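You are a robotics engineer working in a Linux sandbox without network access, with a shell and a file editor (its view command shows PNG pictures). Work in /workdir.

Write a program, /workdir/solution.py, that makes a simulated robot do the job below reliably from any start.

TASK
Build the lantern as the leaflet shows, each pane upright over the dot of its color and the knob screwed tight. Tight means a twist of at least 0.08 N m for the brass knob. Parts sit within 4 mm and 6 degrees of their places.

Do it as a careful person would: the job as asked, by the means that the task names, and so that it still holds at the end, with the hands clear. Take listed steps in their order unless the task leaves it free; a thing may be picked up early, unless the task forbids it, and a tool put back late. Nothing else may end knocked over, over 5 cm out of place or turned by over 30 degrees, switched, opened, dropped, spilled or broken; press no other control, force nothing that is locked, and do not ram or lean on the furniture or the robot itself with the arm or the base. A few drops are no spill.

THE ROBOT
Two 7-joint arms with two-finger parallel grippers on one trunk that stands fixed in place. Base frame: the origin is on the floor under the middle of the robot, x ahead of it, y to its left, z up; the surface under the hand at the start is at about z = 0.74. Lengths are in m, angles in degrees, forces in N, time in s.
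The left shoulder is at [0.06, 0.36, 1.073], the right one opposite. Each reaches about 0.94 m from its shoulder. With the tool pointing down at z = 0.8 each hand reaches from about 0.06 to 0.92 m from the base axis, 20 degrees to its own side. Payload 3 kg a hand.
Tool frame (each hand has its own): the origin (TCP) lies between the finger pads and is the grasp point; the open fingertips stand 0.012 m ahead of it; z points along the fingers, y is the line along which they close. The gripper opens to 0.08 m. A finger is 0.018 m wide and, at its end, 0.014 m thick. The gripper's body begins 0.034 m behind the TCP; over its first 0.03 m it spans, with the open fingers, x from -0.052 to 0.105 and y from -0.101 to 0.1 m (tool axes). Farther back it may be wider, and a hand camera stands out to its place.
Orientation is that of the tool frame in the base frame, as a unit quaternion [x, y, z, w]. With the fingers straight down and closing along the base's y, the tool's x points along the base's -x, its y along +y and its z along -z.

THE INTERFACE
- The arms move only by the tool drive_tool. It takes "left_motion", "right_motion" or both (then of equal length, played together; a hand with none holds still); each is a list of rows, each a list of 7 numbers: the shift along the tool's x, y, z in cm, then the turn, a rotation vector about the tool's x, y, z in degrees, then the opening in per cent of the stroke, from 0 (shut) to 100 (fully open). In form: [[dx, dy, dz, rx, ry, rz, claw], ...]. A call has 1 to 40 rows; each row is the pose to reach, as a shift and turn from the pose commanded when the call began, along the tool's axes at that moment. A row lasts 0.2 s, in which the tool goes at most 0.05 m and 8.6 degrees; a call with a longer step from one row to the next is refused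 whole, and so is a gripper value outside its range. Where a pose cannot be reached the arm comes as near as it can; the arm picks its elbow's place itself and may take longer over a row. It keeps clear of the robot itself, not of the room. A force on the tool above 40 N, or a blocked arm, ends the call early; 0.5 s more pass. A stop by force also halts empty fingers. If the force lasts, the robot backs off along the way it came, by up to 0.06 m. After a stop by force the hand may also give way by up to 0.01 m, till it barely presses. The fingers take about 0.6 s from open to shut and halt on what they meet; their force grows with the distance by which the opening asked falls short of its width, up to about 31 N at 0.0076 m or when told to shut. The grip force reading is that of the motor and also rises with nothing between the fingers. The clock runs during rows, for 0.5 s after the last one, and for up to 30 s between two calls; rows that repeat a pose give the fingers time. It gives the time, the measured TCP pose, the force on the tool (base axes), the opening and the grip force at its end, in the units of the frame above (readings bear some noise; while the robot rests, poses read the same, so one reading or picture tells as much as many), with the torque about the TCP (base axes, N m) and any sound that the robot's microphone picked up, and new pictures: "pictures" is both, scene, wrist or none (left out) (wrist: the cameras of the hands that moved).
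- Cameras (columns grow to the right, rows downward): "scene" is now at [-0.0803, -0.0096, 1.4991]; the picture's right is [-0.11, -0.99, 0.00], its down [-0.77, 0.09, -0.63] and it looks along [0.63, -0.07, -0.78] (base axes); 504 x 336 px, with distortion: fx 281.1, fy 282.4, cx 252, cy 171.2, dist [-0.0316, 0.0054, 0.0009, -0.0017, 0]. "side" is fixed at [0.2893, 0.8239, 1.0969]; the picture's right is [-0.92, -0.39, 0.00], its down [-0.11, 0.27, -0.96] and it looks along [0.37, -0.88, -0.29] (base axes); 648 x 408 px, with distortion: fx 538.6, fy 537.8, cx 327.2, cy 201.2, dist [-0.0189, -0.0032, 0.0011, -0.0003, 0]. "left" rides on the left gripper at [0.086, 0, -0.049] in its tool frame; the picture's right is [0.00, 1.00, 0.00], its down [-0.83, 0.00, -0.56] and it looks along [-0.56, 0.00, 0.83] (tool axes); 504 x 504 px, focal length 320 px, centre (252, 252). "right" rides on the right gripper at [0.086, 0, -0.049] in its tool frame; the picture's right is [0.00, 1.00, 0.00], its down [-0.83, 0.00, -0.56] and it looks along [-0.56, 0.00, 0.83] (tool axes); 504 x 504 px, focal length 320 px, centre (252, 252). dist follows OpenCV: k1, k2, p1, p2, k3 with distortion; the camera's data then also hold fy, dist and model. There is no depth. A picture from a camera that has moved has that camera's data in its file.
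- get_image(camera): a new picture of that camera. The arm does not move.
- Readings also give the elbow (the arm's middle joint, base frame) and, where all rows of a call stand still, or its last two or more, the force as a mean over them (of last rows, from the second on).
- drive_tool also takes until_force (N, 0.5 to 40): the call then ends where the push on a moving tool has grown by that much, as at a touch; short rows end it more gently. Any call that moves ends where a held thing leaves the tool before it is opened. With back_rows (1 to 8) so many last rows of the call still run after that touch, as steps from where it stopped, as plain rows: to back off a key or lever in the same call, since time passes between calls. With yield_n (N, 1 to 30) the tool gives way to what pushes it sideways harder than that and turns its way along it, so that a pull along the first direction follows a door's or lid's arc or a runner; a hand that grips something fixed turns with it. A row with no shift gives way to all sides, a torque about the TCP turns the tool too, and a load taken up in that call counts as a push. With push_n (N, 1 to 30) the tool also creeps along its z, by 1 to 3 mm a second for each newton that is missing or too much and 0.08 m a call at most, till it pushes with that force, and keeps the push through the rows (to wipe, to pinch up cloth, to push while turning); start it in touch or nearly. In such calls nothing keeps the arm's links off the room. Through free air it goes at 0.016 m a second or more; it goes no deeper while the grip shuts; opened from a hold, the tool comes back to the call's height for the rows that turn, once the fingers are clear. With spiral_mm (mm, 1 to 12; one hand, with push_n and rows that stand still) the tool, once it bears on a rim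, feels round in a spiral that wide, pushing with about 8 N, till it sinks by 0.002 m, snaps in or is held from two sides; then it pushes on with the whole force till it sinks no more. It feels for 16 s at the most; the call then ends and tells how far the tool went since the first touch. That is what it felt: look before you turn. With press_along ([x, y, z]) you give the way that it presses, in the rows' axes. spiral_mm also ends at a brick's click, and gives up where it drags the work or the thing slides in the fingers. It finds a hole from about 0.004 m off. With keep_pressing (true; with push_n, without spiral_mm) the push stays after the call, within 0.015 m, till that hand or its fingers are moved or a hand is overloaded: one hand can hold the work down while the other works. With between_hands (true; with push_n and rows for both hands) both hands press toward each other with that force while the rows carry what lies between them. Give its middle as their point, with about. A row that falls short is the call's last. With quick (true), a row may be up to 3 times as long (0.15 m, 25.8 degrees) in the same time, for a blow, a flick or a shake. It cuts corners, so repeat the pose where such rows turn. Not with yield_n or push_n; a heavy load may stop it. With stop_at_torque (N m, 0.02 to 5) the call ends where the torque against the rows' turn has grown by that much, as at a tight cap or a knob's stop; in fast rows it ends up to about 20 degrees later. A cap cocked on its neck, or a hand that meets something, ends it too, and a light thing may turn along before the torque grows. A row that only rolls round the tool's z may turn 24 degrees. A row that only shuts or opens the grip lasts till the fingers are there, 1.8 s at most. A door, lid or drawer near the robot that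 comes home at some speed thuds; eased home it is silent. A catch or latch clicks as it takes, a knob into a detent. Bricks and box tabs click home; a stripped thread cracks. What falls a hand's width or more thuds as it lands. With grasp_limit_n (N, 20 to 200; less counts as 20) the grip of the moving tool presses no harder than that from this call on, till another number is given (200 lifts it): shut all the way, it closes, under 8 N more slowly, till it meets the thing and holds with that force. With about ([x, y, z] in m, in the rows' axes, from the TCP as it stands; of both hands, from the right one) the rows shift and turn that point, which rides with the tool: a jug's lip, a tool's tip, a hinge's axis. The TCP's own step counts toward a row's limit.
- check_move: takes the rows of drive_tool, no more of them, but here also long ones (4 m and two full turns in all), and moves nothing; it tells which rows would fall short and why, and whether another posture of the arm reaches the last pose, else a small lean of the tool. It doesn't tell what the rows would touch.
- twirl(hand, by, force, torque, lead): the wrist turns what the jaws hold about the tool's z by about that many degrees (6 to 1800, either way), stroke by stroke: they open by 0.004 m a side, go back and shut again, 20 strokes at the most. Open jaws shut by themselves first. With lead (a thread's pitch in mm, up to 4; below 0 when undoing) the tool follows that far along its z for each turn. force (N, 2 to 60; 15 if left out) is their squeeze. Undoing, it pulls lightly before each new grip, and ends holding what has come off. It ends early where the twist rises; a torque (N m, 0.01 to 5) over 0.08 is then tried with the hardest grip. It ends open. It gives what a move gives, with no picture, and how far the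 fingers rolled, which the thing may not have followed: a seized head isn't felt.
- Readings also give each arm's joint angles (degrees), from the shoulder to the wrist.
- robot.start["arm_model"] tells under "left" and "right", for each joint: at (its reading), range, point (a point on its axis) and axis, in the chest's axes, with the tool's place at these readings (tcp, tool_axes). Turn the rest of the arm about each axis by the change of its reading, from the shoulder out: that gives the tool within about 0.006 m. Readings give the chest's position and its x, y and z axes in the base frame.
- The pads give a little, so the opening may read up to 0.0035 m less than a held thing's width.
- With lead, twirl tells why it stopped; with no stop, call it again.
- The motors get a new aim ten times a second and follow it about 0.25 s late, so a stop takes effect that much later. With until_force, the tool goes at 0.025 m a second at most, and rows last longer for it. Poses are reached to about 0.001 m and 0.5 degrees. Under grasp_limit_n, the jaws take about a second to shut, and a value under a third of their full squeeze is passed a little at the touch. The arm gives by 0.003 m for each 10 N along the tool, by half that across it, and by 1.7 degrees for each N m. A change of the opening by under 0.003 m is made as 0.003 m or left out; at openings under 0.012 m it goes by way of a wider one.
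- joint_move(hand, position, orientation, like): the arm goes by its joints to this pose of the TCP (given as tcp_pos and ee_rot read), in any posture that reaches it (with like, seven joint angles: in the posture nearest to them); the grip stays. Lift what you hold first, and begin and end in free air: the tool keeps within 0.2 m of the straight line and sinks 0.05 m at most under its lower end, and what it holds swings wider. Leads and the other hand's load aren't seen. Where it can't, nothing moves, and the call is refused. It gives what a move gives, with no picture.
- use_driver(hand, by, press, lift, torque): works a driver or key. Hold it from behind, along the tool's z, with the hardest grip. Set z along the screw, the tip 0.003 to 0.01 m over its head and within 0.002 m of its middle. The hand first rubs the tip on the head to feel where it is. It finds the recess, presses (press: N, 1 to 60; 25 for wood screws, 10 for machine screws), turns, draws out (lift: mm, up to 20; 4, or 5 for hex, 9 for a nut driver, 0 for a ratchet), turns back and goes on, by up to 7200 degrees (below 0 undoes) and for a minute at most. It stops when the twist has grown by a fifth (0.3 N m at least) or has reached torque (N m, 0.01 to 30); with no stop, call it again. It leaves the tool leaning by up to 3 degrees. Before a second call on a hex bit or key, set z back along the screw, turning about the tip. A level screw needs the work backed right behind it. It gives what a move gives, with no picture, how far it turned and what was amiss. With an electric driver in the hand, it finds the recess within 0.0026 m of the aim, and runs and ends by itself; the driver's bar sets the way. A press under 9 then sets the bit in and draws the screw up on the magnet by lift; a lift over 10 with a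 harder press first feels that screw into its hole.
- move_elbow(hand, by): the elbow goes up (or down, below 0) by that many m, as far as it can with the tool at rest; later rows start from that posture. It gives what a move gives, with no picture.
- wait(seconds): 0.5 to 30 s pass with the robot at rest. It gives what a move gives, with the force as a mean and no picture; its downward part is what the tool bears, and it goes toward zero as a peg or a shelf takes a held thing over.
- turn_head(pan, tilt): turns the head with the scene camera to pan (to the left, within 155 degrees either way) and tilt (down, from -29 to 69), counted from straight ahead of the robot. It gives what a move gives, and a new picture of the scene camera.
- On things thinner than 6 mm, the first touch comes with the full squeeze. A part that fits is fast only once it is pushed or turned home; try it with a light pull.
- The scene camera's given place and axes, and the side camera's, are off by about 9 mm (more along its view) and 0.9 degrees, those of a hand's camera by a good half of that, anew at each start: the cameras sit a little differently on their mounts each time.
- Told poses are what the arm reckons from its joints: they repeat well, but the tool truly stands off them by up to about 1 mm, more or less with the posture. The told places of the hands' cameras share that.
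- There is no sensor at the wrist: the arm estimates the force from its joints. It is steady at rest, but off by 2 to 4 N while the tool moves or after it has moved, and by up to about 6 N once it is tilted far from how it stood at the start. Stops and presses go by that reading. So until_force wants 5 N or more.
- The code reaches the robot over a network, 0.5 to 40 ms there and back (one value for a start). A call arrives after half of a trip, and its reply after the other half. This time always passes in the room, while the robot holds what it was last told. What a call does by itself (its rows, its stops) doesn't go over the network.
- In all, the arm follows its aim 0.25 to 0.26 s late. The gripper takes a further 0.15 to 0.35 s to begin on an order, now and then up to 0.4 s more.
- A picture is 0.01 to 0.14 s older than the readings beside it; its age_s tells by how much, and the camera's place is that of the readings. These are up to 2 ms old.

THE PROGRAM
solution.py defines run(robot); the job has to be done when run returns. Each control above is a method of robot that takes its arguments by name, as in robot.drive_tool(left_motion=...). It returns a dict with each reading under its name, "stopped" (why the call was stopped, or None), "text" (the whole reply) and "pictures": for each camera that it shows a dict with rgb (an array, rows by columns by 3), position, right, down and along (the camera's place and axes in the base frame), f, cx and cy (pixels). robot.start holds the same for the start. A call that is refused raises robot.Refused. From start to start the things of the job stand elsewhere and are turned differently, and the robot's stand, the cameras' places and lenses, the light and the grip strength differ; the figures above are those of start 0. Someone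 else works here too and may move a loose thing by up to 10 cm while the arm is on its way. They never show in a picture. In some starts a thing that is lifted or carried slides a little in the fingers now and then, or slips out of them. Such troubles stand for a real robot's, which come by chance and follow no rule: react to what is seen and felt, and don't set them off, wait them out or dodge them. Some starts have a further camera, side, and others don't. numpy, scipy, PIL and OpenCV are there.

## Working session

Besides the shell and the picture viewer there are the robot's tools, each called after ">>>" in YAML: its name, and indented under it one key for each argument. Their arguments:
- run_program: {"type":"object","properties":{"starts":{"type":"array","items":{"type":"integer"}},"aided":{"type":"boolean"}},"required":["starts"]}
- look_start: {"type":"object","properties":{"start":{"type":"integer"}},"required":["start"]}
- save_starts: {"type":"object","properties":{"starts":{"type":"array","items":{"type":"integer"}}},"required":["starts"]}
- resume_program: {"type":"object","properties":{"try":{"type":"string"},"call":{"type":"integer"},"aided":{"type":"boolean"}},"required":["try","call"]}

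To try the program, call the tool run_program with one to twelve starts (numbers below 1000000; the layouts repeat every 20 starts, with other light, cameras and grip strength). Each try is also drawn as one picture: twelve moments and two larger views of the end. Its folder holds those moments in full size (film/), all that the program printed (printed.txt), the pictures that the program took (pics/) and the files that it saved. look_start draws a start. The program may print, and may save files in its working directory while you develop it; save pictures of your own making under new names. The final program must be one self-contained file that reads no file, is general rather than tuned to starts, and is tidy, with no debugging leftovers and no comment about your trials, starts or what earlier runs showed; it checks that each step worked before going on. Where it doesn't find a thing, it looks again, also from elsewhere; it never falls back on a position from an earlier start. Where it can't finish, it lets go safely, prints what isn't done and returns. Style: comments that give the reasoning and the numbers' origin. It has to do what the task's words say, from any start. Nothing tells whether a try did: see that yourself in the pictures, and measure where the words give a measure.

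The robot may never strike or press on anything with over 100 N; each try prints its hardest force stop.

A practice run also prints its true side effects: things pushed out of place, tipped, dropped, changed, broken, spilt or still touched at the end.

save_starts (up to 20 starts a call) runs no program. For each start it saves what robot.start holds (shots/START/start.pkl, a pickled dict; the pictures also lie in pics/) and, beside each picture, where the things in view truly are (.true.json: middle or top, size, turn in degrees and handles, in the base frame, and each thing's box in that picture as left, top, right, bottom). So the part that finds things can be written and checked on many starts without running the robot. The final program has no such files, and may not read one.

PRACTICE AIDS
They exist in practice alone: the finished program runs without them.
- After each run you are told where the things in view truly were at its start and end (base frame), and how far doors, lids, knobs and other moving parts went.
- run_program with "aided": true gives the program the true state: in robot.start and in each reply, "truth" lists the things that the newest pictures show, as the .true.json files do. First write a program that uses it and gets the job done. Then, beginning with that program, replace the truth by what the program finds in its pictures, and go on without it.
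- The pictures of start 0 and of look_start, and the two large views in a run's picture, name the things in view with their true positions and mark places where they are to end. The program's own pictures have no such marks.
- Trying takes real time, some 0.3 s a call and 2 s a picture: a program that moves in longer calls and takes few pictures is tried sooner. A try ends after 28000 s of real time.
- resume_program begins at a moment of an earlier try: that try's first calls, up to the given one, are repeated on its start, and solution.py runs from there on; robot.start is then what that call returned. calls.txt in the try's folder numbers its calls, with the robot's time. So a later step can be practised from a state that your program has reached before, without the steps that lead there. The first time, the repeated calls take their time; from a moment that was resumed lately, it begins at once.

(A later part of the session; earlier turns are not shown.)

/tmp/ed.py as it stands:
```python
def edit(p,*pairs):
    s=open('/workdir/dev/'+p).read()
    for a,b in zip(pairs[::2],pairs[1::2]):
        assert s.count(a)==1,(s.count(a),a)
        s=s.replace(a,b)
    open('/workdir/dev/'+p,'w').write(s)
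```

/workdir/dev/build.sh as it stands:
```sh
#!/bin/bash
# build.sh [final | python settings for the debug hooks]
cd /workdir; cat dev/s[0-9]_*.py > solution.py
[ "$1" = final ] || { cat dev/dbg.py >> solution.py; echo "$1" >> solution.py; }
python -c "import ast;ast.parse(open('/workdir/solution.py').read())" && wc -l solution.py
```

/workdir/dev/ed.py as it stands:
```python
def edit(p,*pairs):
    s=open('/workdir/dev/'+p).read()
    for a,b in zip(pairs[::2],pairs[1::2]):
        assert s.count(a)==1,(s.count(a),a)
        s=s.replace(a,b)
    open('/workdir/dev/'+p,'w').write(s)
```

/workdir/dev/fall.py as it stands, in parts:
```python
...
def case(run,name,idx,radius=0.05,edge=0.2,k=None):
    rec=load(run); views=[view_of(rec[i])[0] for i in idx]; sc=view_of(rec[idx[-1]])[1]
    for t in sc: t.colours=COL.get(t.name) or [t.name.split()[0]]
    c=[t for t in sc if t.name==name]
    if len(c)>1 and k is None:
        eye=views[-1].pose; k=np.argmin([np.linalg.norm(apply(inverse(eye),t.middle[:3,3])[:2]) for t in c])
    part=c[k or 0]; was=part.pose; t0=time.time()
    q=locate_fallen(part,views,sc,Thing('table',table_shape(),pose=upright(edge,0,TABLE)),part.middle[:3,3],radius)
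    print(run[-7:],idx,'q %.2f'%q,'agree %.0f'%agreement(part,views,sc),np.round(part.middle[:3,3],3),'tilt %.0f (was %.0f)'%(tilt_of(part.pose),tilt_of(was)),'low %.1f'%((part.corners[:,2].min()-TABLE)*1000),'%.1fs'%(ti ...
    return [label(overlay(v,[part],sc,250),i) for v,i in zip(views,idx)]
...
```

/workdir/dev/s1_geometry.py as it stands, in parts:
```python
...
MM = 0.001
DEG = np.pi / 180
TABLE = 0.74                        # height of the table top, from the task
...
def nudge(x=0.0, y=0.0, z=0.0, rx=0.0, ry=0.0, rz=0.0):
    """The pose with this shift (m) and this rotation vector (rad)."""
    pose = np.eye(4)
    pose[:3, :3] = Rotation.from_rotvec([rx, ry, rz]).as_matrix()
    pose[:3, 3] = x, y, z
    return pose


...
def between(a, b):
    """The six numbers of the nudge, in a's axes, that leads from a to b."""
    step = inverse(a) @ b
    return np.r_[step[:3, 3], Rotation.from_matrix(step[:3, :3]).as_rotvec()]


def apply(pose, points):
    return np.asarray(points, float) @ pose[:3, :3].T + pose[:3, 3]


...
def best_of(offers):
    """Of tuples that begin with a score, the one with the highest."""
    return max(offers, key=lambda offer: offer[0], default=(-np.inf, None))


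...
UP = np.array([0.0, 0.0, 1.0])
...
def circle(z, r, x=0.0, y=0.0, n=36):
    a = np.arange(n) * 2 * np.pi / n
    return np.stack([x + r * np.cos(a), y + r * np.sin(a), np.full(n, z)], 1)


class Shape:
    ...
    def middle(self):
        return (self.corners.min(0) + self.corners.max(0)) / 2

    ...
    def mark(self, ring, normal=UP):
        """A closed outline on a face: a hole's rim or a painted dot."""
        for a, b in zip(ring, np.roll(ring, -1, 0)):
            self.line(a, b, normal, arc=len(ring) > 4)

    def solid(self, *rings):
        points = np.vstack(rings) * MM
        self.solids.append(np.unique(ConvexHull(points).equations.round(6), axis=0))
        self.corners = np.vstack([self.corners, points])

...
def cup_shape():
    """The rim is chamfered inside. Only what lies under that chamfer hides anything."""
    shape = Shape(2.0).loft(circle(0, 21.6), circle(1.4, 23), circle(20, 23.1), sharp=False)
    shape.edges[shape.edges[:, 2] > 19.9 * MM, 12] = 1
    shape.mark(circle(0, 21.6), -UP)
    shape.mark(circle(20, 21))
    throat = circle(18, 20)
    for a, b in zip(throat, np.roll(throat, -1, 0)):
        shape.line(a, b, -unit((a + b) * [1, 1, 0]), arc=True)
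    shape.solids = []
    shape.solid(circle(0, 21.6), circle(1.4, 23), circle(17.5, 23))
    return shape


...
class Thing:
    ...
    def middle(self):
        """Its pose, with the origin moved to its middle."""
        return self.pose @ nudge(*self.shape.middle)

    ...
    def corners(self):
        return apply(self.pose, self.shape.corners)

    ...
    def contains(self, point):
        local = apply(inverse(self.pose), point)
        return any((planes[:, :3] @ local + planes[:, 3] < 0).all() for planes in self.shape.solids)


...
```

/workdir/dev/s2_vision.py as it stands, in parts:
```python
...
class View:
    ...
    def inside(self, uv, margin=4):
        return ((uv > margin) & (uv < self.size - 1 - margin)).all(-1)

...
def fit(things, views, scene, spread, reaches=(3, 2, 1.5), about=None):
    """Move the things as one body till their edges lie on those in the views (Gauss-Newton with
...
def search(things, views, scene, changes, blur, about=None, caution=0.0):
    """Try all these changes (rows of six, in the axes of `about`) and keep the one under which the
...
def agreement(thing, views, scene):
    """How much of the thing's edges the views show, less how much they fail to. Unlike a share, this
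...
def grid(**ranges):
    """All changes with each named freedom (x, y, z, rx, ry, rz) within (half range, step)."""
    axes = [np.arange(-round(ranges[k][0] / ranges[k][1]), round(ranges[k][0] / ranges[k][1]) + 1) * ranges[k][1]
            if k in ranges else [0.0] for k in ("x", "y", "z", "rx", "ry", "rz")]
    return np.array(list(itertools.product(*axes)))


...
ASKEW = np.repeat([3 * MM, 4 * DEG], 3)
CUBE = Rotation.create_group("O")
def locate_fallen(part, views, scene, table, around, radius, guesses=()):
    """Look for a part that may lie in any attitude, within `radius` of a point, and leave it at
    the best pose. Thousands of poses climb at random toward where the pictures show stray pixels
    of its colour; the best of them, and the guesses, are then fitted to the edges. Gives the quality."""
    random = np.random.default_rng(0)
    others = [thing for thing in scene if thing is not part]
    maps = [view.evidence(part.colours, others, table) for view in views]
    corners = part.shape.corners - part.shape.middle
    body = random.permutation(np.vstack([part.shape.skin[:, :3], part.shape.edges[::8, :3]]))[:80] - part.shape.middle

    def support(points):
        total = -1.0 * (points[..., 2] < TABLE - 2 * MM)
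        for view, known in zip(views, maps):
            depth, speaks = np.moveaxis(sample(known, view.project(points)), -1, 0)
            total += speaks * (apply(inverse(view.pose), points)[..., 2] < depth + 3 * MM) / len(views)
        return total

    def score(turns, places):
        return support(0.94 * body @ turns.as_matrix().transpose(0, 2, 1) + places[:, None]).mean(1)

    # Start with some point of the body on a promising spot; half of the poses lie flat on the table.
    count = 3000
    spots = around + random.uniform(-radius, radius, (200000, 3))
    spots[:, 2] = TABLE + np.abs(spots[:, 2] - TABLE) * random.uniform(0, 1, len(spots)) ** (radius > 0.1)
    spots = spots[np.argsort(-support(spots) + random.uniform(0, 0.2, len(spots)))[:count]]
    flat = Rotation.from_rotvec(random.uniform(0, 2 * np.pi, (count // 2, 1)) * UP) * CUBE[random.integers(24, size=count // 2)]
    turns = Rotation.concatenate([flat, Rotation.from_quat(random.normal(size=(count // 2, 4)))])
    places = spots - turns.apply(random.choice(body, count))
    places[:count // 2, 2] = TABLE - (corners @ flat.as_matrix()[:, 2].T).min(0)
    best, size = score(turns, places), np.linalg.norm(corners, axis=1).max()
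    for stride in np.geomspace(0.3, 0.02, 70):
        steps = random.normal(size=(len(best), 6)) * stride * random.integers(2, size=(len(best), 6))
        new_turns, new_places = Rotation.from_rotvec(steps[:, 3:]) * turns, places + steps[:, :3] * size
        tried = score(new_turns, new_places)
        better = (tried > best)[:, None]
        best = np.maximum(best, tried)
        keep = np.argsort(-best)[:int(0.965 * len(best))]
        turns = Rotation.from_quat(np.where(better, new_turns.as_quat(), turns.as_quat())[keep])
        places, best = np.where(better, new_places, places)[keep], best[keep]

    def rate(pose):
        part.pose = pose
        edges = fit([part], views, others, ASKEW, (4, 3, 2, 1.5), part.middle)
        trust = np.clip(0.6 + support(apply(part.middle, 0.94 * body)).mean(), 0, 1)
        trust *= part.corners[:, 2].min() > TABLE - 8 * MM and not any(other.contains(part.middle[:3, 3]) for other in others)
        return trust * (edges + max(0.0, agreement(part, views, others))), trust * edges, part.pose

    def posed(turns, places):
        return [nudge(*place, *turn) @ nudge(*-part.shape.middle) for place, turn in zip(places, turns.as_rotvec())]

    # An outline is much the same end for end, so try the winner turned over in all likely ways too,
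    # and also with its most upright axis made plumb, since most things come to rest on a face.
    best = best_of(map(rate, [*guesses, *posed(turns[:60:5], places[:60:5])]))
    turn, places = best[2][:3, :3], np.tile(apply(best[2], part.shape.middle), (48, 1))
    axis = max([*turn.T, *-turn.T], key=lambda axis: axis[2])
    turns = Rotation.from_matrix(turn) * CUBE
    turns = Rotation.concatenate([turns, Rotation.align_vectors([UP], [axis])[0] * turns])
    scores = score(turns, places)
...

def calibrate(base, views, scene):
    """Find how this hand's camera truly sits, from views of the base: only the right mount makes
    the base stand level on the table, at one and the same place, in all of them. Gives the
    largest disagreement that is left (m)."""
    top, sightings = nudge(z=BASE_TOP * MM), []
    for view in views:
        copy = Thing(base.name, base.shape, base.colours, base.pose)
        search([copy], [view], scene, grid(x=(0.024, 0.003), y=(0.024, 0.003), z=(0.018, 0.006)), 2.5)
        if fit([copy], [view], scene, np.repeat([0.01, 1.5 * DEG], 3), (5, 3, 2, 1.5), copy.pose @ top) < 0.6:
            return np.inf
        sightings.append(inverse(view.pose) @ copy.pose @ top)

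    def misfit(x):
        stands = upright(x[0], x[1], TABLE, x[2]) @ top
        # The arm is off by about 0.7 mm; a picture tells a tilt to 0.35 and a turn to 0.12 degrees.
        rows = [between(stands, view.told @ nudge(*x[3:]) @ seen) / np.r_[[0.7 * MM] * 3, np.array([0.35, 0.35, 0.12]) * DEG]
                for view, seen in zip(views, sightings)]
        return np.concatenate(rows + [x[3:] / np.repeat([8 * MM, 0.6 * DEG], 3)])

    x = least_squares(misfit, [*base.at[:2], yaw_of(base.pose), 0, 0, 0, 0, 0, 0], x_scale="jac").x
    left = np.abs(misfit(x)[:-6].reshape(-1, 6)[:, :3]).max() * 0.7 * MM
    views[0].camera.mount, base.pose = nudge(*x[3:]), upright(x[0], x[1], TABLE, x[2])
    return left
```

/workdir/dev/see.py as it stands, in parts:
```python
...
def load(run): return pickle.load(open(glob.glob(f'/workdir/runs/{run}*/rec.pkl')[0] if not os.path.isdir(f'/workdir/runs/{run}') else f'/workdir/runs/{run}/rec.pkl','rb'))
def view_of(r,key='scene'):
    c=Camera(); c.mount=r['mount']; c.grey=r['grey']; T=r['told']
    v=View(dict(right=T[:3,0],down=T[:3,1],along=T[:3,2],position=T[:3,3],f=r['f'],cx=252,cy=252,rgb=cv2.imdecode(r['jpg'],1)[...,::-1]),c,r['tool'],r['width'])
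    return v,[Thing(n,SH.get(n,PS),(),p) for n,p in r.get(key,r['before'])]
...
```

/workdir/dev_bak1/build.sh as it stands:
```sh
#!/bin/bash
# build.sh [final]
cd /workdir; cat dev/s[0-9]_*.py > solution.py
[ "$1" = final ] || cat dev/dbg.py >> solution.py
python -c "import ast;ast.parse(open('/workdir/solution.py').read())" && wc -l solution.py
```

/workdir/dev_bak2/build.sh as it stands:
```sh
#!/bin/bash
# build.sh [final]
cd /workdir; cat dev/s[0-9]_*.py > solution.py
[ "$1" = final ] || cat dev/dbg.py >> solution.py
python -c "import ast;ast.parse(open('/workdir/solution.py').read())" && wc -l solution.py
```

View /tmp/a.png

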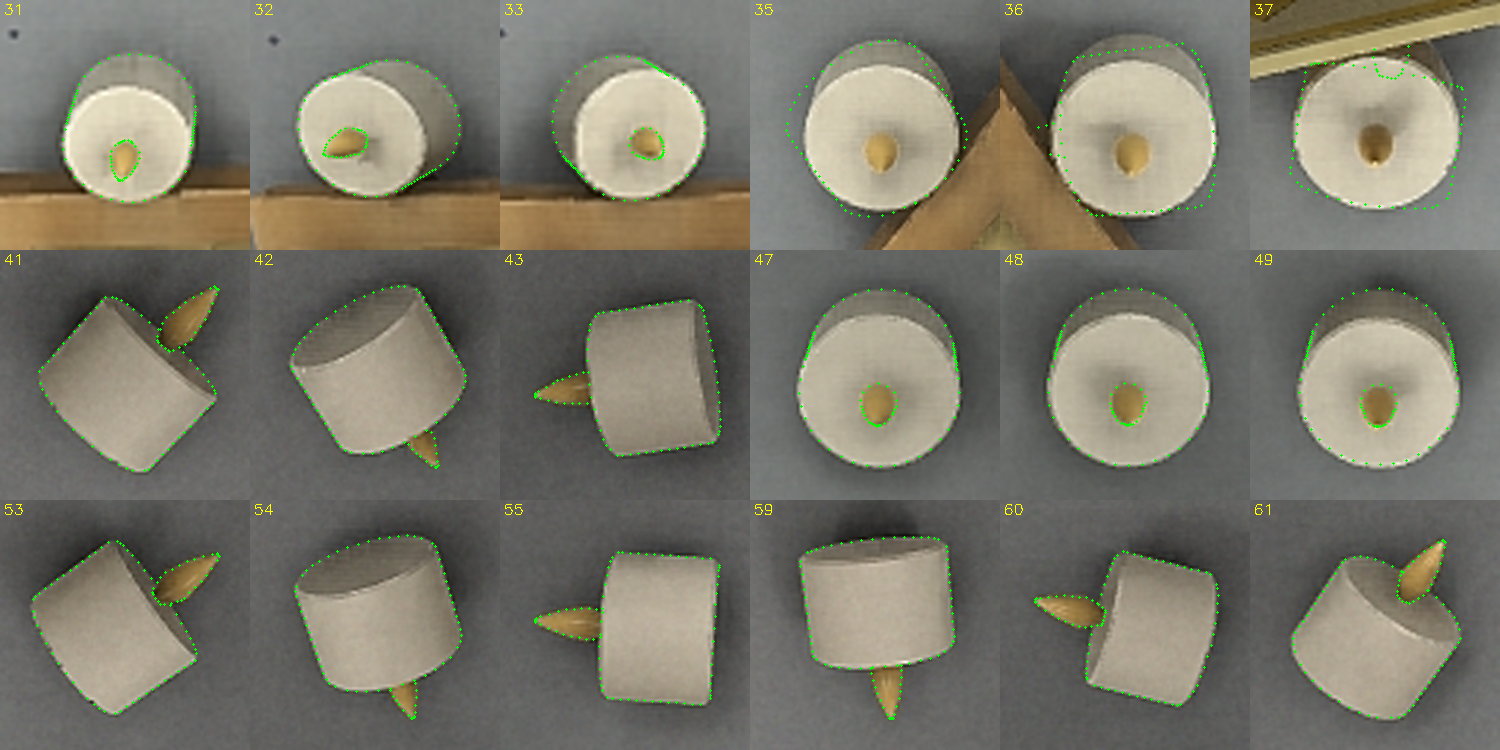

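```bash
cd /workdir/dev && python - <<'E'
s=open('s2_vision.py').read()
a=s.index('    def score(turns, places):'); b=s.index('def calibrate(')
new='''    def score(turns, places):
        return support(0.94 * body @ turns.as_matrix().transpose(0, 2, 1) + places[:, None]).mean(1)

    def climb(turns, places, strides, turning, share):
        """Each round keeps the better steps and this share of the poses. Gives the best pose first."""
        best, size = score(turns, places), np.linalg.norm(corners, axis=1).max()
        for stride in strides:
            steps = random.normal(size=(len(best), 6)) * stride * random.integers(2, size=(len(best), 6))
            new_turns, new_places = Rotation.from_rotvec(steps[:, 3:] * turning) * turns, places + steps[:, :3] * size
            tried = score(new_turns, new_places)
            better = (tried > best)[:, None]
            best = np.maximum(best, tried)
            keep = np.argsort(-best)[:round(share * len(best))]
            turns = Rotation.from_quat(np.where(better, new_turns.as_quat(), turns.as_quat())[keep])
            places, best = np.where(better, new_places, places)[keep], best[keep]
        return [nudge(*place, *turn) @ nudge(*-part.shape.middle) for place, turn in zip(places, turns.as_rotvec())]

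    def rate(pose):
        part.pose = pose
        edges = fit([part], views, others, ASKEW, (4, 3, 2, 1.5), part.middle)
        trust = np.clip(0.6 + support(apply(part.middle, 0.94 * body)).mean(), 0, 1)
        trust *= part.corners[:, 2].min() > TABLE - 8 * MM and not any(other.contains(part.middle[:3, 3]) for other in others)
        return trust * (edges + max(0.0, agreement(part, views, others))), trust * edges, part.pose

    # Start with some point of the body on a promising spot; half of the poses lie flat on the table.
    count = 3000
    spots = around + random.uniform(-radius, radius, (200000, 3))
    spots[:, 2] = TABLE + np.abs(spots[:, 2] - TABLE) * random.uniform(0, 1, len(spots)) ** (radius > 0.1)
    spots = spots[np.argsort(-support(spots) + random.uniform(0, 0.2, len(spots)))[:count]]
    flat = Rotation.from_rotvec(random.uniform(0, 2 * np.pi, (count // 2, 1)) * UP) * CUBE[random.integers(24, size=count // 2)]
    turns = Rotation.concatenate([flat, Rotation.from_quat(random.normal(size=(count // 2, 4)))])
    places = spots - turns.apply(random.choice(body, count))
    places[:count // 2, 2] = TABLE - (corners @ flat.as_matrix()[:, 2].T).min(0)
    best = best_of(map(rate, [*guesses, *climb(turns, places, np.geomspace(0.3, 0.02, 70), True, 0.965)[:60:5]]))

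    # An outline is much the same end for end, so try the winner turned over in all ways too, and
    # also with its most upright axis made plumb, since most things come to rest on a face.
    turn, places = best[2][:3, :3], np.tile(apply(best[2], part.shape.middle), (48, 1))
    axis = max([*turn.T, *-turn.T], key=lambda axis: axis[2])
    turns = Rotation.from_matrix(turn) * CUBE
    turns = Rotation.concatenate([turns, Rotation.align_vectors([UP], [axis])[0] * turns])
    poses = climb(turns, places, np.geomspace(0.2, 0.02, 40), False, 1.0)
    _, quality, part.pose = best_of([best, *map(rate, poses if part.is_round else poses[:16])])
    return quality


'''
open('s2_vision.py','w').write(s[:a]+new+s[b:])
from ed import edit
edit('fall.py',"part=c[k or 0];","part=c[k or 0]; part.is_round=name in('cup','tea light','knob');")
E
python fall.py 046_start13 "tea light" 31,32,33,34@0.24 35,36,37 41,42,43 47,48,49 53,54,55 59,60,61; python fall.py 044_start1 cup 20,21,22 26,27,28 47,48,49 68,69,70 106,107,108 16,17,18,19@0.24; python fall.py 045_start14 post 34,35,36 59,60,61;  python fall.py 045_start1 knob 105,106,107; python fall.py 046_start14 "green pane" 142,143,144
```

```text
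start13 [31, 32, 33, 34] q 0.90 agree 169 [ 0.58 -0.23  0.76] tilt 0 (was 0) low -0.0 4.4s
start13 [35, 36, 37] q 0.85 agree 107 [ 0.58 -0.23  0.76] tilt 0 (was 179) low -0.5 3.3s
start13 [41, 42, 43] q 1.00 agree 127 [0.5  0.09 0.76] tilt 90 (was 90) low 0.7 3.4s
start13 [47, 48, 49] q 0.95 agree 136 [ 0.5  -0.14  0.76] tilt 0 (was 179) low -0.8 3.5s
start13 [53, 54, 55] q 0.99 agree 127 [0.5  0.1  0.76] tilt 90 (was 90) low 0.3 3.6s
start13 [59, 60, 61] q 0.96 agree 137 [0.53 0.1  0.76] tilt 90 (was 90) low 0.6 3.5s
_start1 [20, 21, 22] q 0.75 agree 119 [0.6  0.03 0.78] tilt 179 (was 153) low 26.1 3.8s
_start1 [26, 27, 28] q 0.73 agree 161 [ 0.46 -0.    0.75] tilt 1 (was 161) low 0.2 3.7s
_start1 [47, 48, 49] q 0.94 agree 137 [0.45 0.04 0.76] tilt 90 (was 91) low 0.4 3.7s
_start1 [68, 69, 70] q 0.78 agree 103 [0.45 0.14 0.75] tilt 179 (was 170) low -0.1 3.7s
_start1 [106, 107, 108] q 0.72 agree 160 [0.47 0.2  0.75] tilt 0 (was 165) low 0.5 3.6s
_start1 [16, 17, 18, 19] q 0.65 agree 206 [0.6  0.03 0.78] tilt 2 (was 151) low 28.0 4.7s
start14 [34, 35, 36] q 0.81 agree 183 [0.6  0.12 0.8 ] tilt 0 (was 0) low -0.4 3.3s
start14 [59, 60, 61] q 0.39 agree 22 [0.53 0.28 0.81] tilt 170 (was 0) low 6.9 3.1s
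_start1 [105, 106, 107] q 0.87 agree 107 [ 0.74 -0.22  0.76] tilt 2 (was 0) low -0.7 3.4s
start14 [142, 143, 144] q 0.88 agree 191 [ 0.37 -0.16  0.74] tilt 90 (was 90) low -1.2 3.4s
```

```bash
cd /workdir/dev && python - <<'E'
from ed import edit
edit('s1_geometry.py',
'''    """The rim is chamfered inside. Only what lies under that chamfer hides anything."""''',
'''    """The rim is chamfered inside. The floor and twelve staves leave the view into it open."""''',
'''    shape.mark(circle(20, 21))
''','''    shape.mark(circle(20, 21))
    shape.mark(circle(4, 20))
''',
'''    shape.solid(circle(0, 21.6), circle(1.4, 23), circle(17.5, 23))
''','''    shape.solid(circle(0, 21.6), circle(1.4, 23), circle(4, 23))
    for i in range(12):
        shape.solid(*(circle(z, r, n=12)[[i - 1, i]] for z in (3, 19) for r in (20.8, 23)))
''')
E
python fall.py 044_start1 cup 20,21,22 26,27,28 47,48,49 68,69,70 106,107,108 16,17,18,19@0.24
cat > /tmp/z.py <<'E'
__name__='x'
exec(open('/workdir/dev/see.py').read())
for run in ('045_start1','045_start14','045_start19','046_start17'):
    rec=load(run)
    for i in range(12,17):
        v,sc=view_of(rec[i]); p=[t for t in sc if t.name=='cup'][0]; was=p.pose
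        q=fit([p],[v],sc,[1.5*MM,MM,MM,.5*DEG,1.5*DEG,0],(3,2,1.5)); d=between(was,p.pose)
        print(run,i,rec[i]['held'],'%.2f'%q,d[:3]*1000,d[3:5]/DEG)
E
python /tmp/z.py
```

```text
_start1 [20, 21, 22] q 0.58 agree 124 [0.6  0.03 0.78] tilt 4 (was 153) low 27.6 4.2s
_start1 [26, 27, 28] q 0.72 agree 181 [ 0.46 -0.    0.75] tilt 0 (was 161) low 0.5 4.1s
_start1 [47, 48, 49] q 0.95 agree 138 [0.45 0.04 0.76] tilt 90 (was 91) low 0.3 4.2s
_start1 [68, 69, 70] q 0.79 agree 109 [0.45 0.14 0.75] tilt 179 (was 170) low -0.2 4.1s
_start1 [106, 107, 108] q 0.76 agree 187 [0.47 0.2  0.75] tilt 0 (was 165) low 0.4 4.1s
_start1 [16, 17, 18, 19] q 0.62 agree 211 [0.6  0.03 0.78] tilt 4 (was 151) low 27.9 5.4s
045_start1 12 None 0.91 [0.01 0.02 0.04] [ 0.09 -0.03]
045_start1 13 None 0.88 [-0.01  0.01 -0.  ] [0.03 0.04]
045_start1 14 cup 0.98 [-0.    0.02 -0.01] [0.01 0.  ]
045_start1 15 cup 0.96 [-0.   -0.01  0.01] [-0.    0.01]
045_start1 16 cup 0.96 [-0.    0.03 -0.01] [0.02 0.01]
045_start14 12 None 0.88 [-0.    0.02  0.05] [-0.06 -0.05]
045_start14 13 None 0.92 [ 0.02 -0.07 -0.06] [-0.18 -0.04]
045_start14 14 cup 0.87 [0.39 0.68 0.1 ] [ 0.69 -0.62]
045_start14 15 cup 0.94 [-0.04  0.02  0.05] [ 0.02 -0.07]
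045_start14 16 cup 0.95 [ 0.   -0.03  0.01] [-0.05 -0.  ]
045_start19 12 None 0.93 [-0.03  0.    0.05] [-0.03  0.07]
045_start19 13 None 0.92 [-0.01 -0.03  0.01] [-0.09  0.06]
045_start19 14 cup 0.88 [0.   0.01 0.  ] [ 0.02 -0.03]
045_start19 15 cup 0.95 [ 0.   -0.01  0.  ] [-0.01 -0.  ]
045_start19 16 cup 0.94 [ 0.02 -0.03 -0.01] [-0.03 -0.01]
046_start17 12 None 0.89 [-0.08  0.01  0.11] [-0.12  0.25]
046_start17 13 None 0.90 [-0.04 -0.05 -0.05] [-0.05  0.12]
046_start17 14 cup 0.90 [0.02 0.03 0.01] [ 0.02 -0.09]
046_start17 15 cup 0.94 [0.01 0.01 0.01] [ 0.   -0.07]
046_start17 16 cup 0.94 [0.06 0.01 0.  ] [-0.   -0.22]
```

View /tmp/a.png

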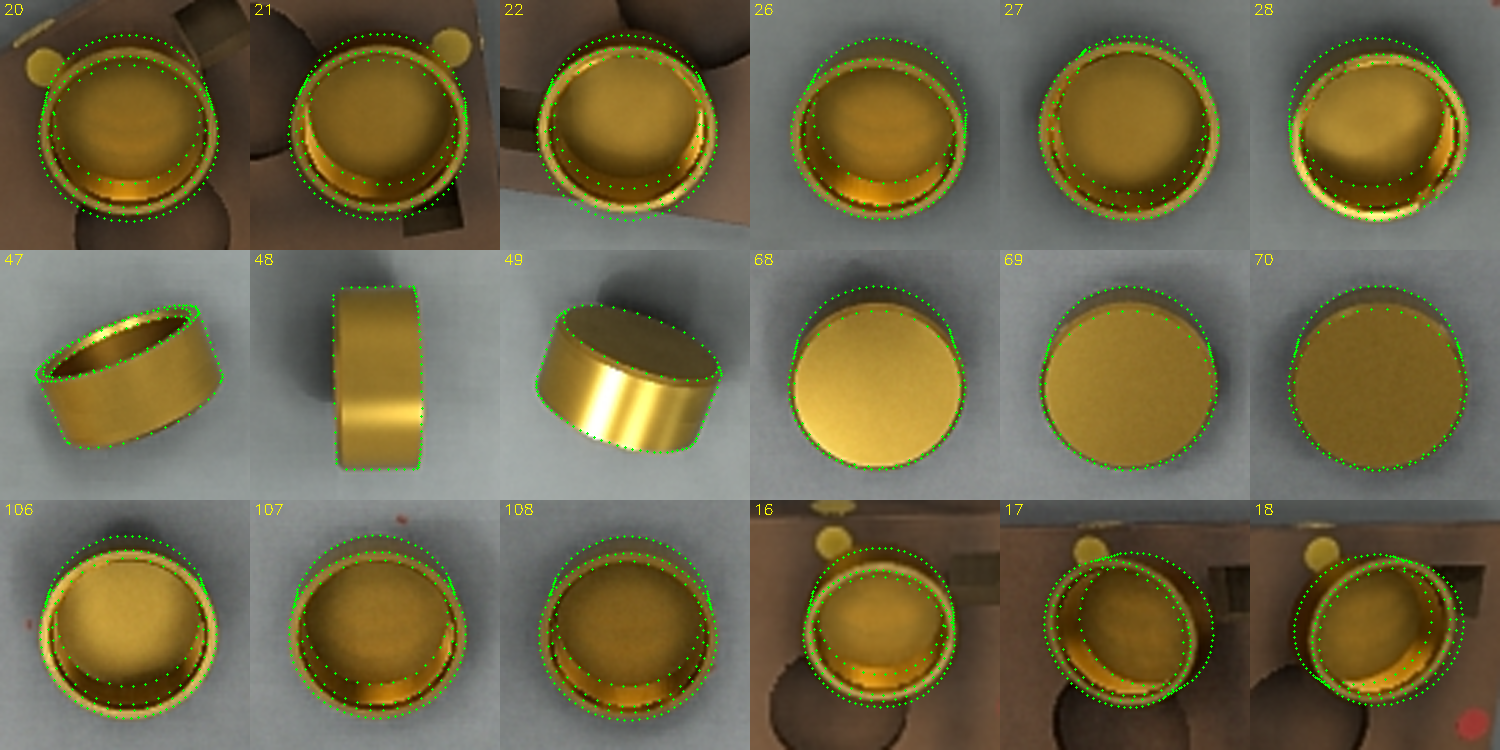

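```bash
cd /workdir/dev && python - <<'E'
from ed import edit
edit('s2_vision.py',
'''        part.pose = pose
        edges = fit([part], views, others, ASKEW, (4, 3, 2, 1.5), part.middle)
''','''        part.pose = pose
        fit([part], views, others, ASKEW, (4, 3), part.middle)
        search([part], views, others, shifts, 0.8, part.middle, caution=0.05)      # it may have caught a parallel edge
        edges = fit([part], views, others, ASKEW, (2, 1.5), part.middle)
''','''    body = random.permutation(''','''    shifts = grid(**dict.fromkeys("xyz", (4.5 * MM, 1.5 * MM)))
    body = random.permutation(''')
E
python fall.py 044_start1 cup 20,21,22 26,27,28 47,48,49 68,69,70 106,107,108 16,17,18,19@0.24;python fall.py 046_start13 "tea light" 35,36,37 41,42,43;  python fall.py 045_start14 post 34,35,36 59,60,61 55,56,57,58@0.24; python fall.py 046_start14 "green pane" 142,143,144
```

```text
_start1 [20, 21, 22] q 0.76 agree 203 [0.6  0.03 0.77] tilt 1 (was 153) low 24.1 5.6s
_start1 [26, 27, 28] q 0.74 agree 185 [ 0.46 -0.    0.75] tilt 0 (was 161) low 0.3 5.6s
_start1 [47, 48, 49] q 0.95 agree 137 [0.45 0.04 0.76] tilt 90 (was 91) low 0.5 5.7s
_start1 [68, 69, 70] q 0.77 agree 105 [0.45 0.14 0.75] tilt 179 (was 170) low -0.2 5.5s
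_start1 [106, 107, 108] q 0.75 agree 190 [0.47 0.2  0.75] tilt 0 (was 165) low 0.5 5.5s
_start1 [16, 17, 18, 19] q 0.70 agree 271 [0.6  0.03 0.78] tilt 1 (was 151) low 25.5 7.3s
start13 [35, 36, 37] q 0.83 agree 113 [ 0.58 -0.23  0.76] tilt 0 (was 179) low -2.6 4.9s
start13 [41, 42, 43] q 1.00 agree 127 [0.5  0.09 0.76] tilt 90 (was 90) low 0.7 4.7s
start14 [34, 35, 36] q 0.80 agree 183 [0.6  0.12 0.8 ] tilt 0 (was 0) low -0.5 4.3s
start14 [59, 60, 61] q 0.53 agree 110 [0.54 0.29 0.81] tilt 179 (was 0) low 5.5 4.4s
start14 [55, 56, 57, 58] q 0.60 agree 167 [0.55 0.24 0.81] tilt 0 (was 0) low 6.4 5.9s
start14 [142, 143, 144] q 0.88 agree 191 [ 0.37 -0.16  0.74] tilt 90 (was 90) low -1.2 5.0s
```

```bash
cd /workdir && dev/build.sh ""
```

```text
1966 solution.py
```

>>> run_program:
  starts: [13,14,15,18,3]

```text
start 13: the program ran to its end; ended at 883 s after 532 calls; force stops 0; side effects: none; picture: runs/047_start13/film.png
truly, at the start (base frame, m): lantern base middle [0.688, -0.024, 0.752], turned 1.0 degrees; brass cup middle [0.7, 0.108, 0.75], turned 12.0 degrees; battery tea light middle [0.468, -0.454, 0.763], turned 94.0 degrees; grooved post middle [0.751, 0.351, 0.807], turned -120.0 degrees; grooved post middle [0.726, 0.307, 0.807], turned 150.0 degrees; grooved post middle [0.701, 0.264, 0.807], turned -120.0 degrees; grooved post middle [0.676, 0.221, 0.807], turned 150.0 degrees; red heart pane middle [0.705, -0.218, 0.794], turned -88.0 degrees; yellow star pane middle [0.625, -0.22, 0.794], turned -88.0 degrees; green fir pane middle [0.745, -0.217, 0.794], turned -88.0 degrees; blue flower pane middle [0.665, -0.219, 0.794], turned -88.0 degrees; top frame middle [0.519, 0.313, 0.749], turned 131.0 degrees; copper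 roof middle [0.597, -0.411, 0.771], turned 125.0 degrees; brass knob middle [0.527, -0.027, 0.755], turned -152.0 degrees; post block middle [0.713, 0.286, 0.75], turned -120.0 degrees; pane block middle [0.685, -0.219, 0.749], turned -88.0 degrees
truly, at the end (base frame, m): lantern base middle [0.686, -0.024, 0.752], turned -1.0 degrees; brass cup middle [0.686, -0.024, 0.768], turned -19.0 degrees; battery tea light middle [0.687, -0.024, 0.785], turned 141.0 degrees; grooved post middle [0.641, 0.023, 0.809], turned -91.0 degrees; grooved post middle [0.733, 0.021, 0.809], turned 179.0 degrees; grooved post middle [0.64, -0.069, 0.809], turned -1.0 degrees; grooved post middle [0.731, -0.071, 0.809], turned 89.0 degrees; red heart pane middle [0.685, -0.07, 0.813], turned 179.0 degrees; yellow star pane middle [0.732, -0.026, 0.813], turned -91.0 degrees; green fir pane middle [0.687, 0.022, 0.813], turned 179.0 degrees; blue flower pane middle [0.64, -0.023, 0.813], turned -91.0 degrees; top frame middle [0.686, -0.024, 0.872], turned 89.0 degrees; copper roof middle [0.686, -0.025, 0.904], turned 179.0 degrees; brass knob middle [0.686, -0.025, 0.941], turned -78.0 degrees
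The lantern is built, and its knob is tight.
#22 LOWER tea light short 2.1; #81 DROP roof 1.4s [0.597 -0.412 0.886] w 0.0 told; #90 FOUND roof at [0.596 -0.409 0.771] tilt 0; #93 slide roof 0.55 [0.3 3.4] -1.5

start 14: the program ran to its end; ended at 951 s after 589 calls; force stops 0; side effects: none; picture: runs/047_start14/film.png
truly, at the start (base frame, m): lantern base middle [0.607, -0.001, 0.752], turned -56.0 degrees; brass cup middle [0.704, 0.223, 0.75], turned 12.0 degrees; battery tea light middle [0.426, -0.112, 0.763], turned -79.0 degrees; grooved post middle [0.527, 0.338, 0.807], turned -76.0 degrees; grooved post middle [0.539, 0.289, 0.807], turned -166.0 degrees; grooved post middle [0.551, 0.241, 0.807], turned -76.0 degrees; grooved post middle [0.563, 0.192, 0.807], turned -166.0 degrees; red heart pane middle [0.52, -0.267, 0.794], turned -69.0 degrees; yellow star pane middle [0.446, -0.296, 0.794], turned -69.0 degrees; green fir pane middle [0.558, -0.252, 0.794], turned -69.0 degrees; blue flower pane middle [0.483, -0.281, 0.794], turned -69.0 degrees; top frame middle [0.403, 0.185, 0.749], turned -88.0 degrees; copper roof middle [0.582, -0.473, 0.771], turned -19.0 degrees; brass knob middle [0.394, 0.017, 0.755], turned 14.0 degrees; pane block middle [0.502, -0.274, 0.749], turned -69.0 degrees; post block middle [0.545, 0.265, 0.75], turned -76.0 degrees
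truly, at the end (base frame, m): lantern base middle [0.608, -0.001, 0.752], turned -56.0 degrees; brass cup middle [0.608, -0.001, 0.768], turned 3.0 degrees; battery tea light middle [0.609, -0.001, 0.785], turned -76.0 degrees; grooved post middle [0.596, -0.064, 0.809], turned 34.0 degrees; grooved post middle [0.62, 0.063, 0.81], turned -146.0 degrees; grooved post middle [0.544, 0.012, 0.809], turned -57.0 degrees; grooved post middle [0.672, -0.013, 0.81], turned 123.0 degrees; red heart pane middle [0.57, -0.026, 0.813], turned -56.0 degrees; yellow star pane middle [0.633, -0.039, 0.813], turned -147.0 degrees; green fir pane middle [0.647, 0.024, 0.813], turned -56.0 degrees; blue flower pane middle [0.582, 0.037, 0.813], turned -146.0 degrees; top frame middle [0.608, -0.001, 0.872], turned -56.0 degrees; copper roof middle [0.608, -0.001, 0.904], turned -56.0 degrees; brass knob middle [0.608, -0.001, 0.941], turned 4.0 degrees; pane block middle [0.501, -0.274, 0.749], turned -69.0 degrees; post block middle [0.545, 0.265, 0.75], turned -76.0 degrees
The lantern is built, and its knob is tight.
#13 DROP cup 1.4s [0.704 0.221 0.858] w 0.0 told; #22 FOUND cup at [0.704 0.221 0.750] tilt 1

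start 15: the program ran to its end; ended at 1007 s after 606 calls; force stops 0; side effects: none; picture: runs/047_start15/film.png
truly, at the start (base frame, m): lantern base middle [0.599, -0.067, 0.752], turned 63.0 degrees; brass cup middle [0.396, -0.125, 0.75], turned -36.0 degrees; battery tea light middle [0.419, -0.52, 0.763], turned 160.0 degrees; grooved post middle [0.676, 0.264, 0.807], turned -116.0 degrees; grooved post middle [0.653, 0.219, 0.807], turned 154.0 degrees; grooved post middle [0.631, 0.175, 0.807], turned -116.0 degrees; grooved post middle [0.609, 0.13, 0.807], turned 154.0 degrees; red heart pane middle [0.598, -0.352, 0.794], turned -87.0 degrees; yellow star pane middle [0.518, -0.357, 0.794], turned -87.0 degrees; green fir pane middle [0.638, -0.35, 0.794], turned -87.0 degrees; blue flower pane middle [0.558, -0.354, 0.794], turned -87.0 degrees; top frame middle [0.432, 0.193, 0.749], turned 155.0 degrees; copper roof middle [0.423, -0.33, 0.771], turned -95.0 degrees; brass knob middle [0.456, -0.041, 0.755], turned -109.0 degrees; post block middle [0.642, 0.197, 0.75], turned -116.0 degrees; pane block middle [0.578, -0.353, 0.749], turned -87.0 degrees
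truly, at the end (base frame, m): lantern base middle [0.598, -0.068, 0.752], turned 63.0 degrees; brass cup middle [0.598, -0.067, 0.768], turned -18.0 degrees; battery tea light middle [0.598, -0.067, 0.785], turned -138.0 degrees; grooved post middle [0.578, -0.006, 0.809], turned -118.0 degrees; grooved post middle [0.66, -0.048, 0.809], turned 152.0 degrees; grooved post middle [0.536, -0.087, 0.809], turned -28.0 degrees; grooved post middle [0.618, -0.129, 0.809], turned 62.0 degrees; red heart pane middle [0.639, -0.089, 0.813], turned -118.0 degrees; yellow star pane middle [0.62, -0.027, 0.813], turned -28.0 degrees; green fir pane middle [0.557, -0.046, 0.813], turned -118.0 degrees; blue flower pane middle [0.577, -0.108, 0.813], turned -28.0 degrees; top frame middle [0.598, -0.068, 0.872], turned 152.0 degrees; copper roof middle [0.598, -0.068, 0.904], turned -117.0 degrees; brass knob middle [0.598, -0.068, 0.941], turned 179.0 degrees; pane block middle [0.577, -0.353, 0.749], turned -87.0 degrees
The lantern is built, and its knob is tight.
#72 DROP green pane 1.3s [0.636 -0.351 0.948] w 0.0 told; #81 FOUND green pane at [0.635 -0.351 0.801] tilt 10; #83 DROP green pane 1.3s [0.635 -0.344 0.930] w 0.0 told; #90 FOUND green pane at [0.635 -0.346 0.800] tilt 10

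start 18: the program ran to its end; ended at 3487 s after 2045 calls; force stops 3, the hardest at 40 N; side effects: none; picture: runs/047_start18/film.png
truly, at the start (base frame, m): lantern base middle [0.702, -0.013, 0.752], turned 86.0 degrees; brass cup middle [0.464, 0.009, 0.75], turned -117.0 degrees; battery tea light middle [0.637, -0.407, 0.763], turned -90.0 degrees; grooved post middle [0.742, 0.256, 0.807], turned -105.0 degrees; grooved post middle [0.729, 0.208, 0.807], turned 165.0 degrees; grooved post middle [0.716, 0.159, 0.807], turned -105.0 degrees; grooved post middle [0.703, 0.111, 0.807], turned 165.0 degrees; red heart pane middle [0.684, -0.19, 0.794], turned -95.0 degrees; yellow star pane middle [0.604, -0.183, 0.794], turned -95.0 degrees; green fir pane middle [0.723, -0.193, 0.794], turned -95.0 degrees; blue flower pane middle [0.644, -0.186, 0.794], turned -95.0 degrees; top frame middle [0.553, 0.228, 0.749], turned 25.0 degrees; copper roof middle [0.57, -0.515, 0.771], turned 20.0 degrees; brass knob middle [0.534, -0.357, 0.755], turned -121.0 degrees; pane block middle [0.664, -0.188, 0.749], turned -95.0 degrees; post block middle [0.723, 0.184, 0.75], turned -105.0 degrees
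truly, at the end (base frame, m): lantern base middle [0.702, -0.013, 0.752], turned 86.0 degrees; brass cup middle [0.702, -0.013, 0.768], turned -136.0 degrees; battery tea light middle [0.703, -0.013, 0.785], turned -49.0 degrees; grooved post middle [0.66, 0.036, 0.809], turned -94.0 degrees; grooved post middle [0.751, 0.029, 0.809], turned 176.0 degrees; grooved post middle [0.653, -0.056, 0.809], turned -4.0 degrees; grooved post middle [0.745, -0.063, 0.809], turned 86.0 degrees; red heart pane middle [0.748, -0.016, 0.813], turned -94.0 degrees; yellow star pane middle [0.706, 0.033, 0.813], turned 176.0 degrees; green fir pane middle [0.657, -0.009, 0.813], turned -94.0 degrees; blue flower pane middle [0.699, -0.059, 0.813], turned 176.0 degrees; top frame middle [0.702, -0.013, 0.872], turned -4.0 degrees; copper roof middle [0.628, -0.441, 0.765], turned -60.0 degrees; brass knob middle [0.534, -0.357, 0.755], turned -121.0 degrees
Stopped: the roof could not be set in.
Not set in: roof, knob.
#69 DROP red pane 1.8s [0.684 -0.189 0.989] w 0.0 told; #78 FOUND red pane at [0.626 -0.193 0.760] tilt 90; d; #95 FOUND red pane at [0.560 -0.191 0.754] tilt 105; d; d; d; d; d; d; d; #127 regrip [-2.4 -0.3 92.2]; #127 hooked; #149 DROP roof 1.9s [0.571 -0.515 0.958] w 0.0 told; #156 FOUND roof at [0.610 -0.503 0.768] tilt 126; d; d; d; d; d; d; d; d; d; d; d; d; d; d; d; d; d; d; d; d; d; d; d; d; d; d; d; d; d; d; d; d; d; d; d; d; d; d; d

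start 3: the program ran to its end; ended at 1435 s after 866 calls; force stops 0; side effects: none; picture: runs/047_start3/film.png
truly, at the start (base frame, m): lantern base middle [0.563, 0.065, 0.752], turned -27.0 degrees; brass cup middle [0.432, 0.263, 0.75], turned -53.0 degrees; battery tea light middle [0.419, 0.114, 0.763], turned -11.0 degrees; grooved post middle [0.623, 0.426, 0.807], turned -63.0 degrees; grooved post middle [0.646, 0.381, 0.807], turned -153.0 degrees; grooved post middle [0.669, 0.337, 0.807], turned -63.0 degrees; grooved post middle [0.692, 0.292, 0.807], turned -153.0 degrees; red heart pane middle [0.647, -0.117, 0.794], turned -101.0 degrees; yellow star pane middle [0.569, -0.103, 0.794], turned -101.0 degrees; green fir pane middle [0.687, -0.125, 0.794], turned -101.0 degrees; blue flower pane middle [0.608, -0.11, 0.794], turned -101.0 degrees; top frame middle [0.469, 0.448, 0.749], turned -15.0 degrees; copper roof middle [0.651, -0.338, 0.771], turned 60.0 degrees; brass knob middle [0.478, -0.377, 0.755], turned -165.0 degrees; pane block middle [0.628, -0.114, 0.749], turned -101.0 degrees; post block middle [0.658, 0.359, 0.75], turned -63.0 degrees
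truly, at the end (base frame, m): lantern base middle [0.563, 0.065, 0.752], turned -27.0 degrees; brass cup middle [0.564, 0.065, 0.768], turned -65.0 degrees; battery tea light middle [0.564, 0.064, 0.785], turned -8.0 degrees; grooved post middle [0.584, 0.003, 0.809], turned 63.0 degrees; grooved post middle [0.544, 0.127, 0.809], turned -117.0 degrees; grooved post middle [0.502, 0.045, 0.809], turned -27.0 degrees; grooved post middle [0.625, 0.085, 0.809], turned 153.0 degrees; red heart pane middle [0.542, 0.024, 0.813], turned -27.0 degrees; yellow star pane middle [0.604, 0.043, 0.813], turned -118.0 degrees; green fir pane middle [0.585, 0.105, 0.813], turned -27.0 degrees; blue flower pane middle [0.522, 0.085, 0.813], turned -117.0 degrees; top frame middle [0.564, 0.065, 0.872], turned -117.0 degrees; copper roof middle [0.563, 0.064, 0.904], turned 63.0 degrees; brass knob middle [0.563, 0.064, 0.941], turned -133.0 degrees; post block middle [0.657, 0.359, 0.75], turned -63.0 degrees
The lantern is built, and its knob is tight.
#28 DROP post 1.4s [0.645 0.379 0.942] w 0.0 told; #37 FOUND post at [0.646 0.379 0.807] tilt 0; #51 DROP post 1.5s [0.668 0.336 0.960] w 0.0 told; #58 FOUND post at [0.669 0.335 0.808] tilt 0; #67 DROP post 1.5s [0.692 0.291 0.936] w 0.0 told; #74 FOUND post at [0.691 0.290 0.808] tilt 1; #90 DROP blue pane 1.5s [0.608 -0.112 0.939] w 0.0 told; #97 FOUND blue pane at [0.523 -0.093 0.753] tilt 103; d; d; d; d; d; #124 regrip [0.4 0.1 91.9]; #124 hooked
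```

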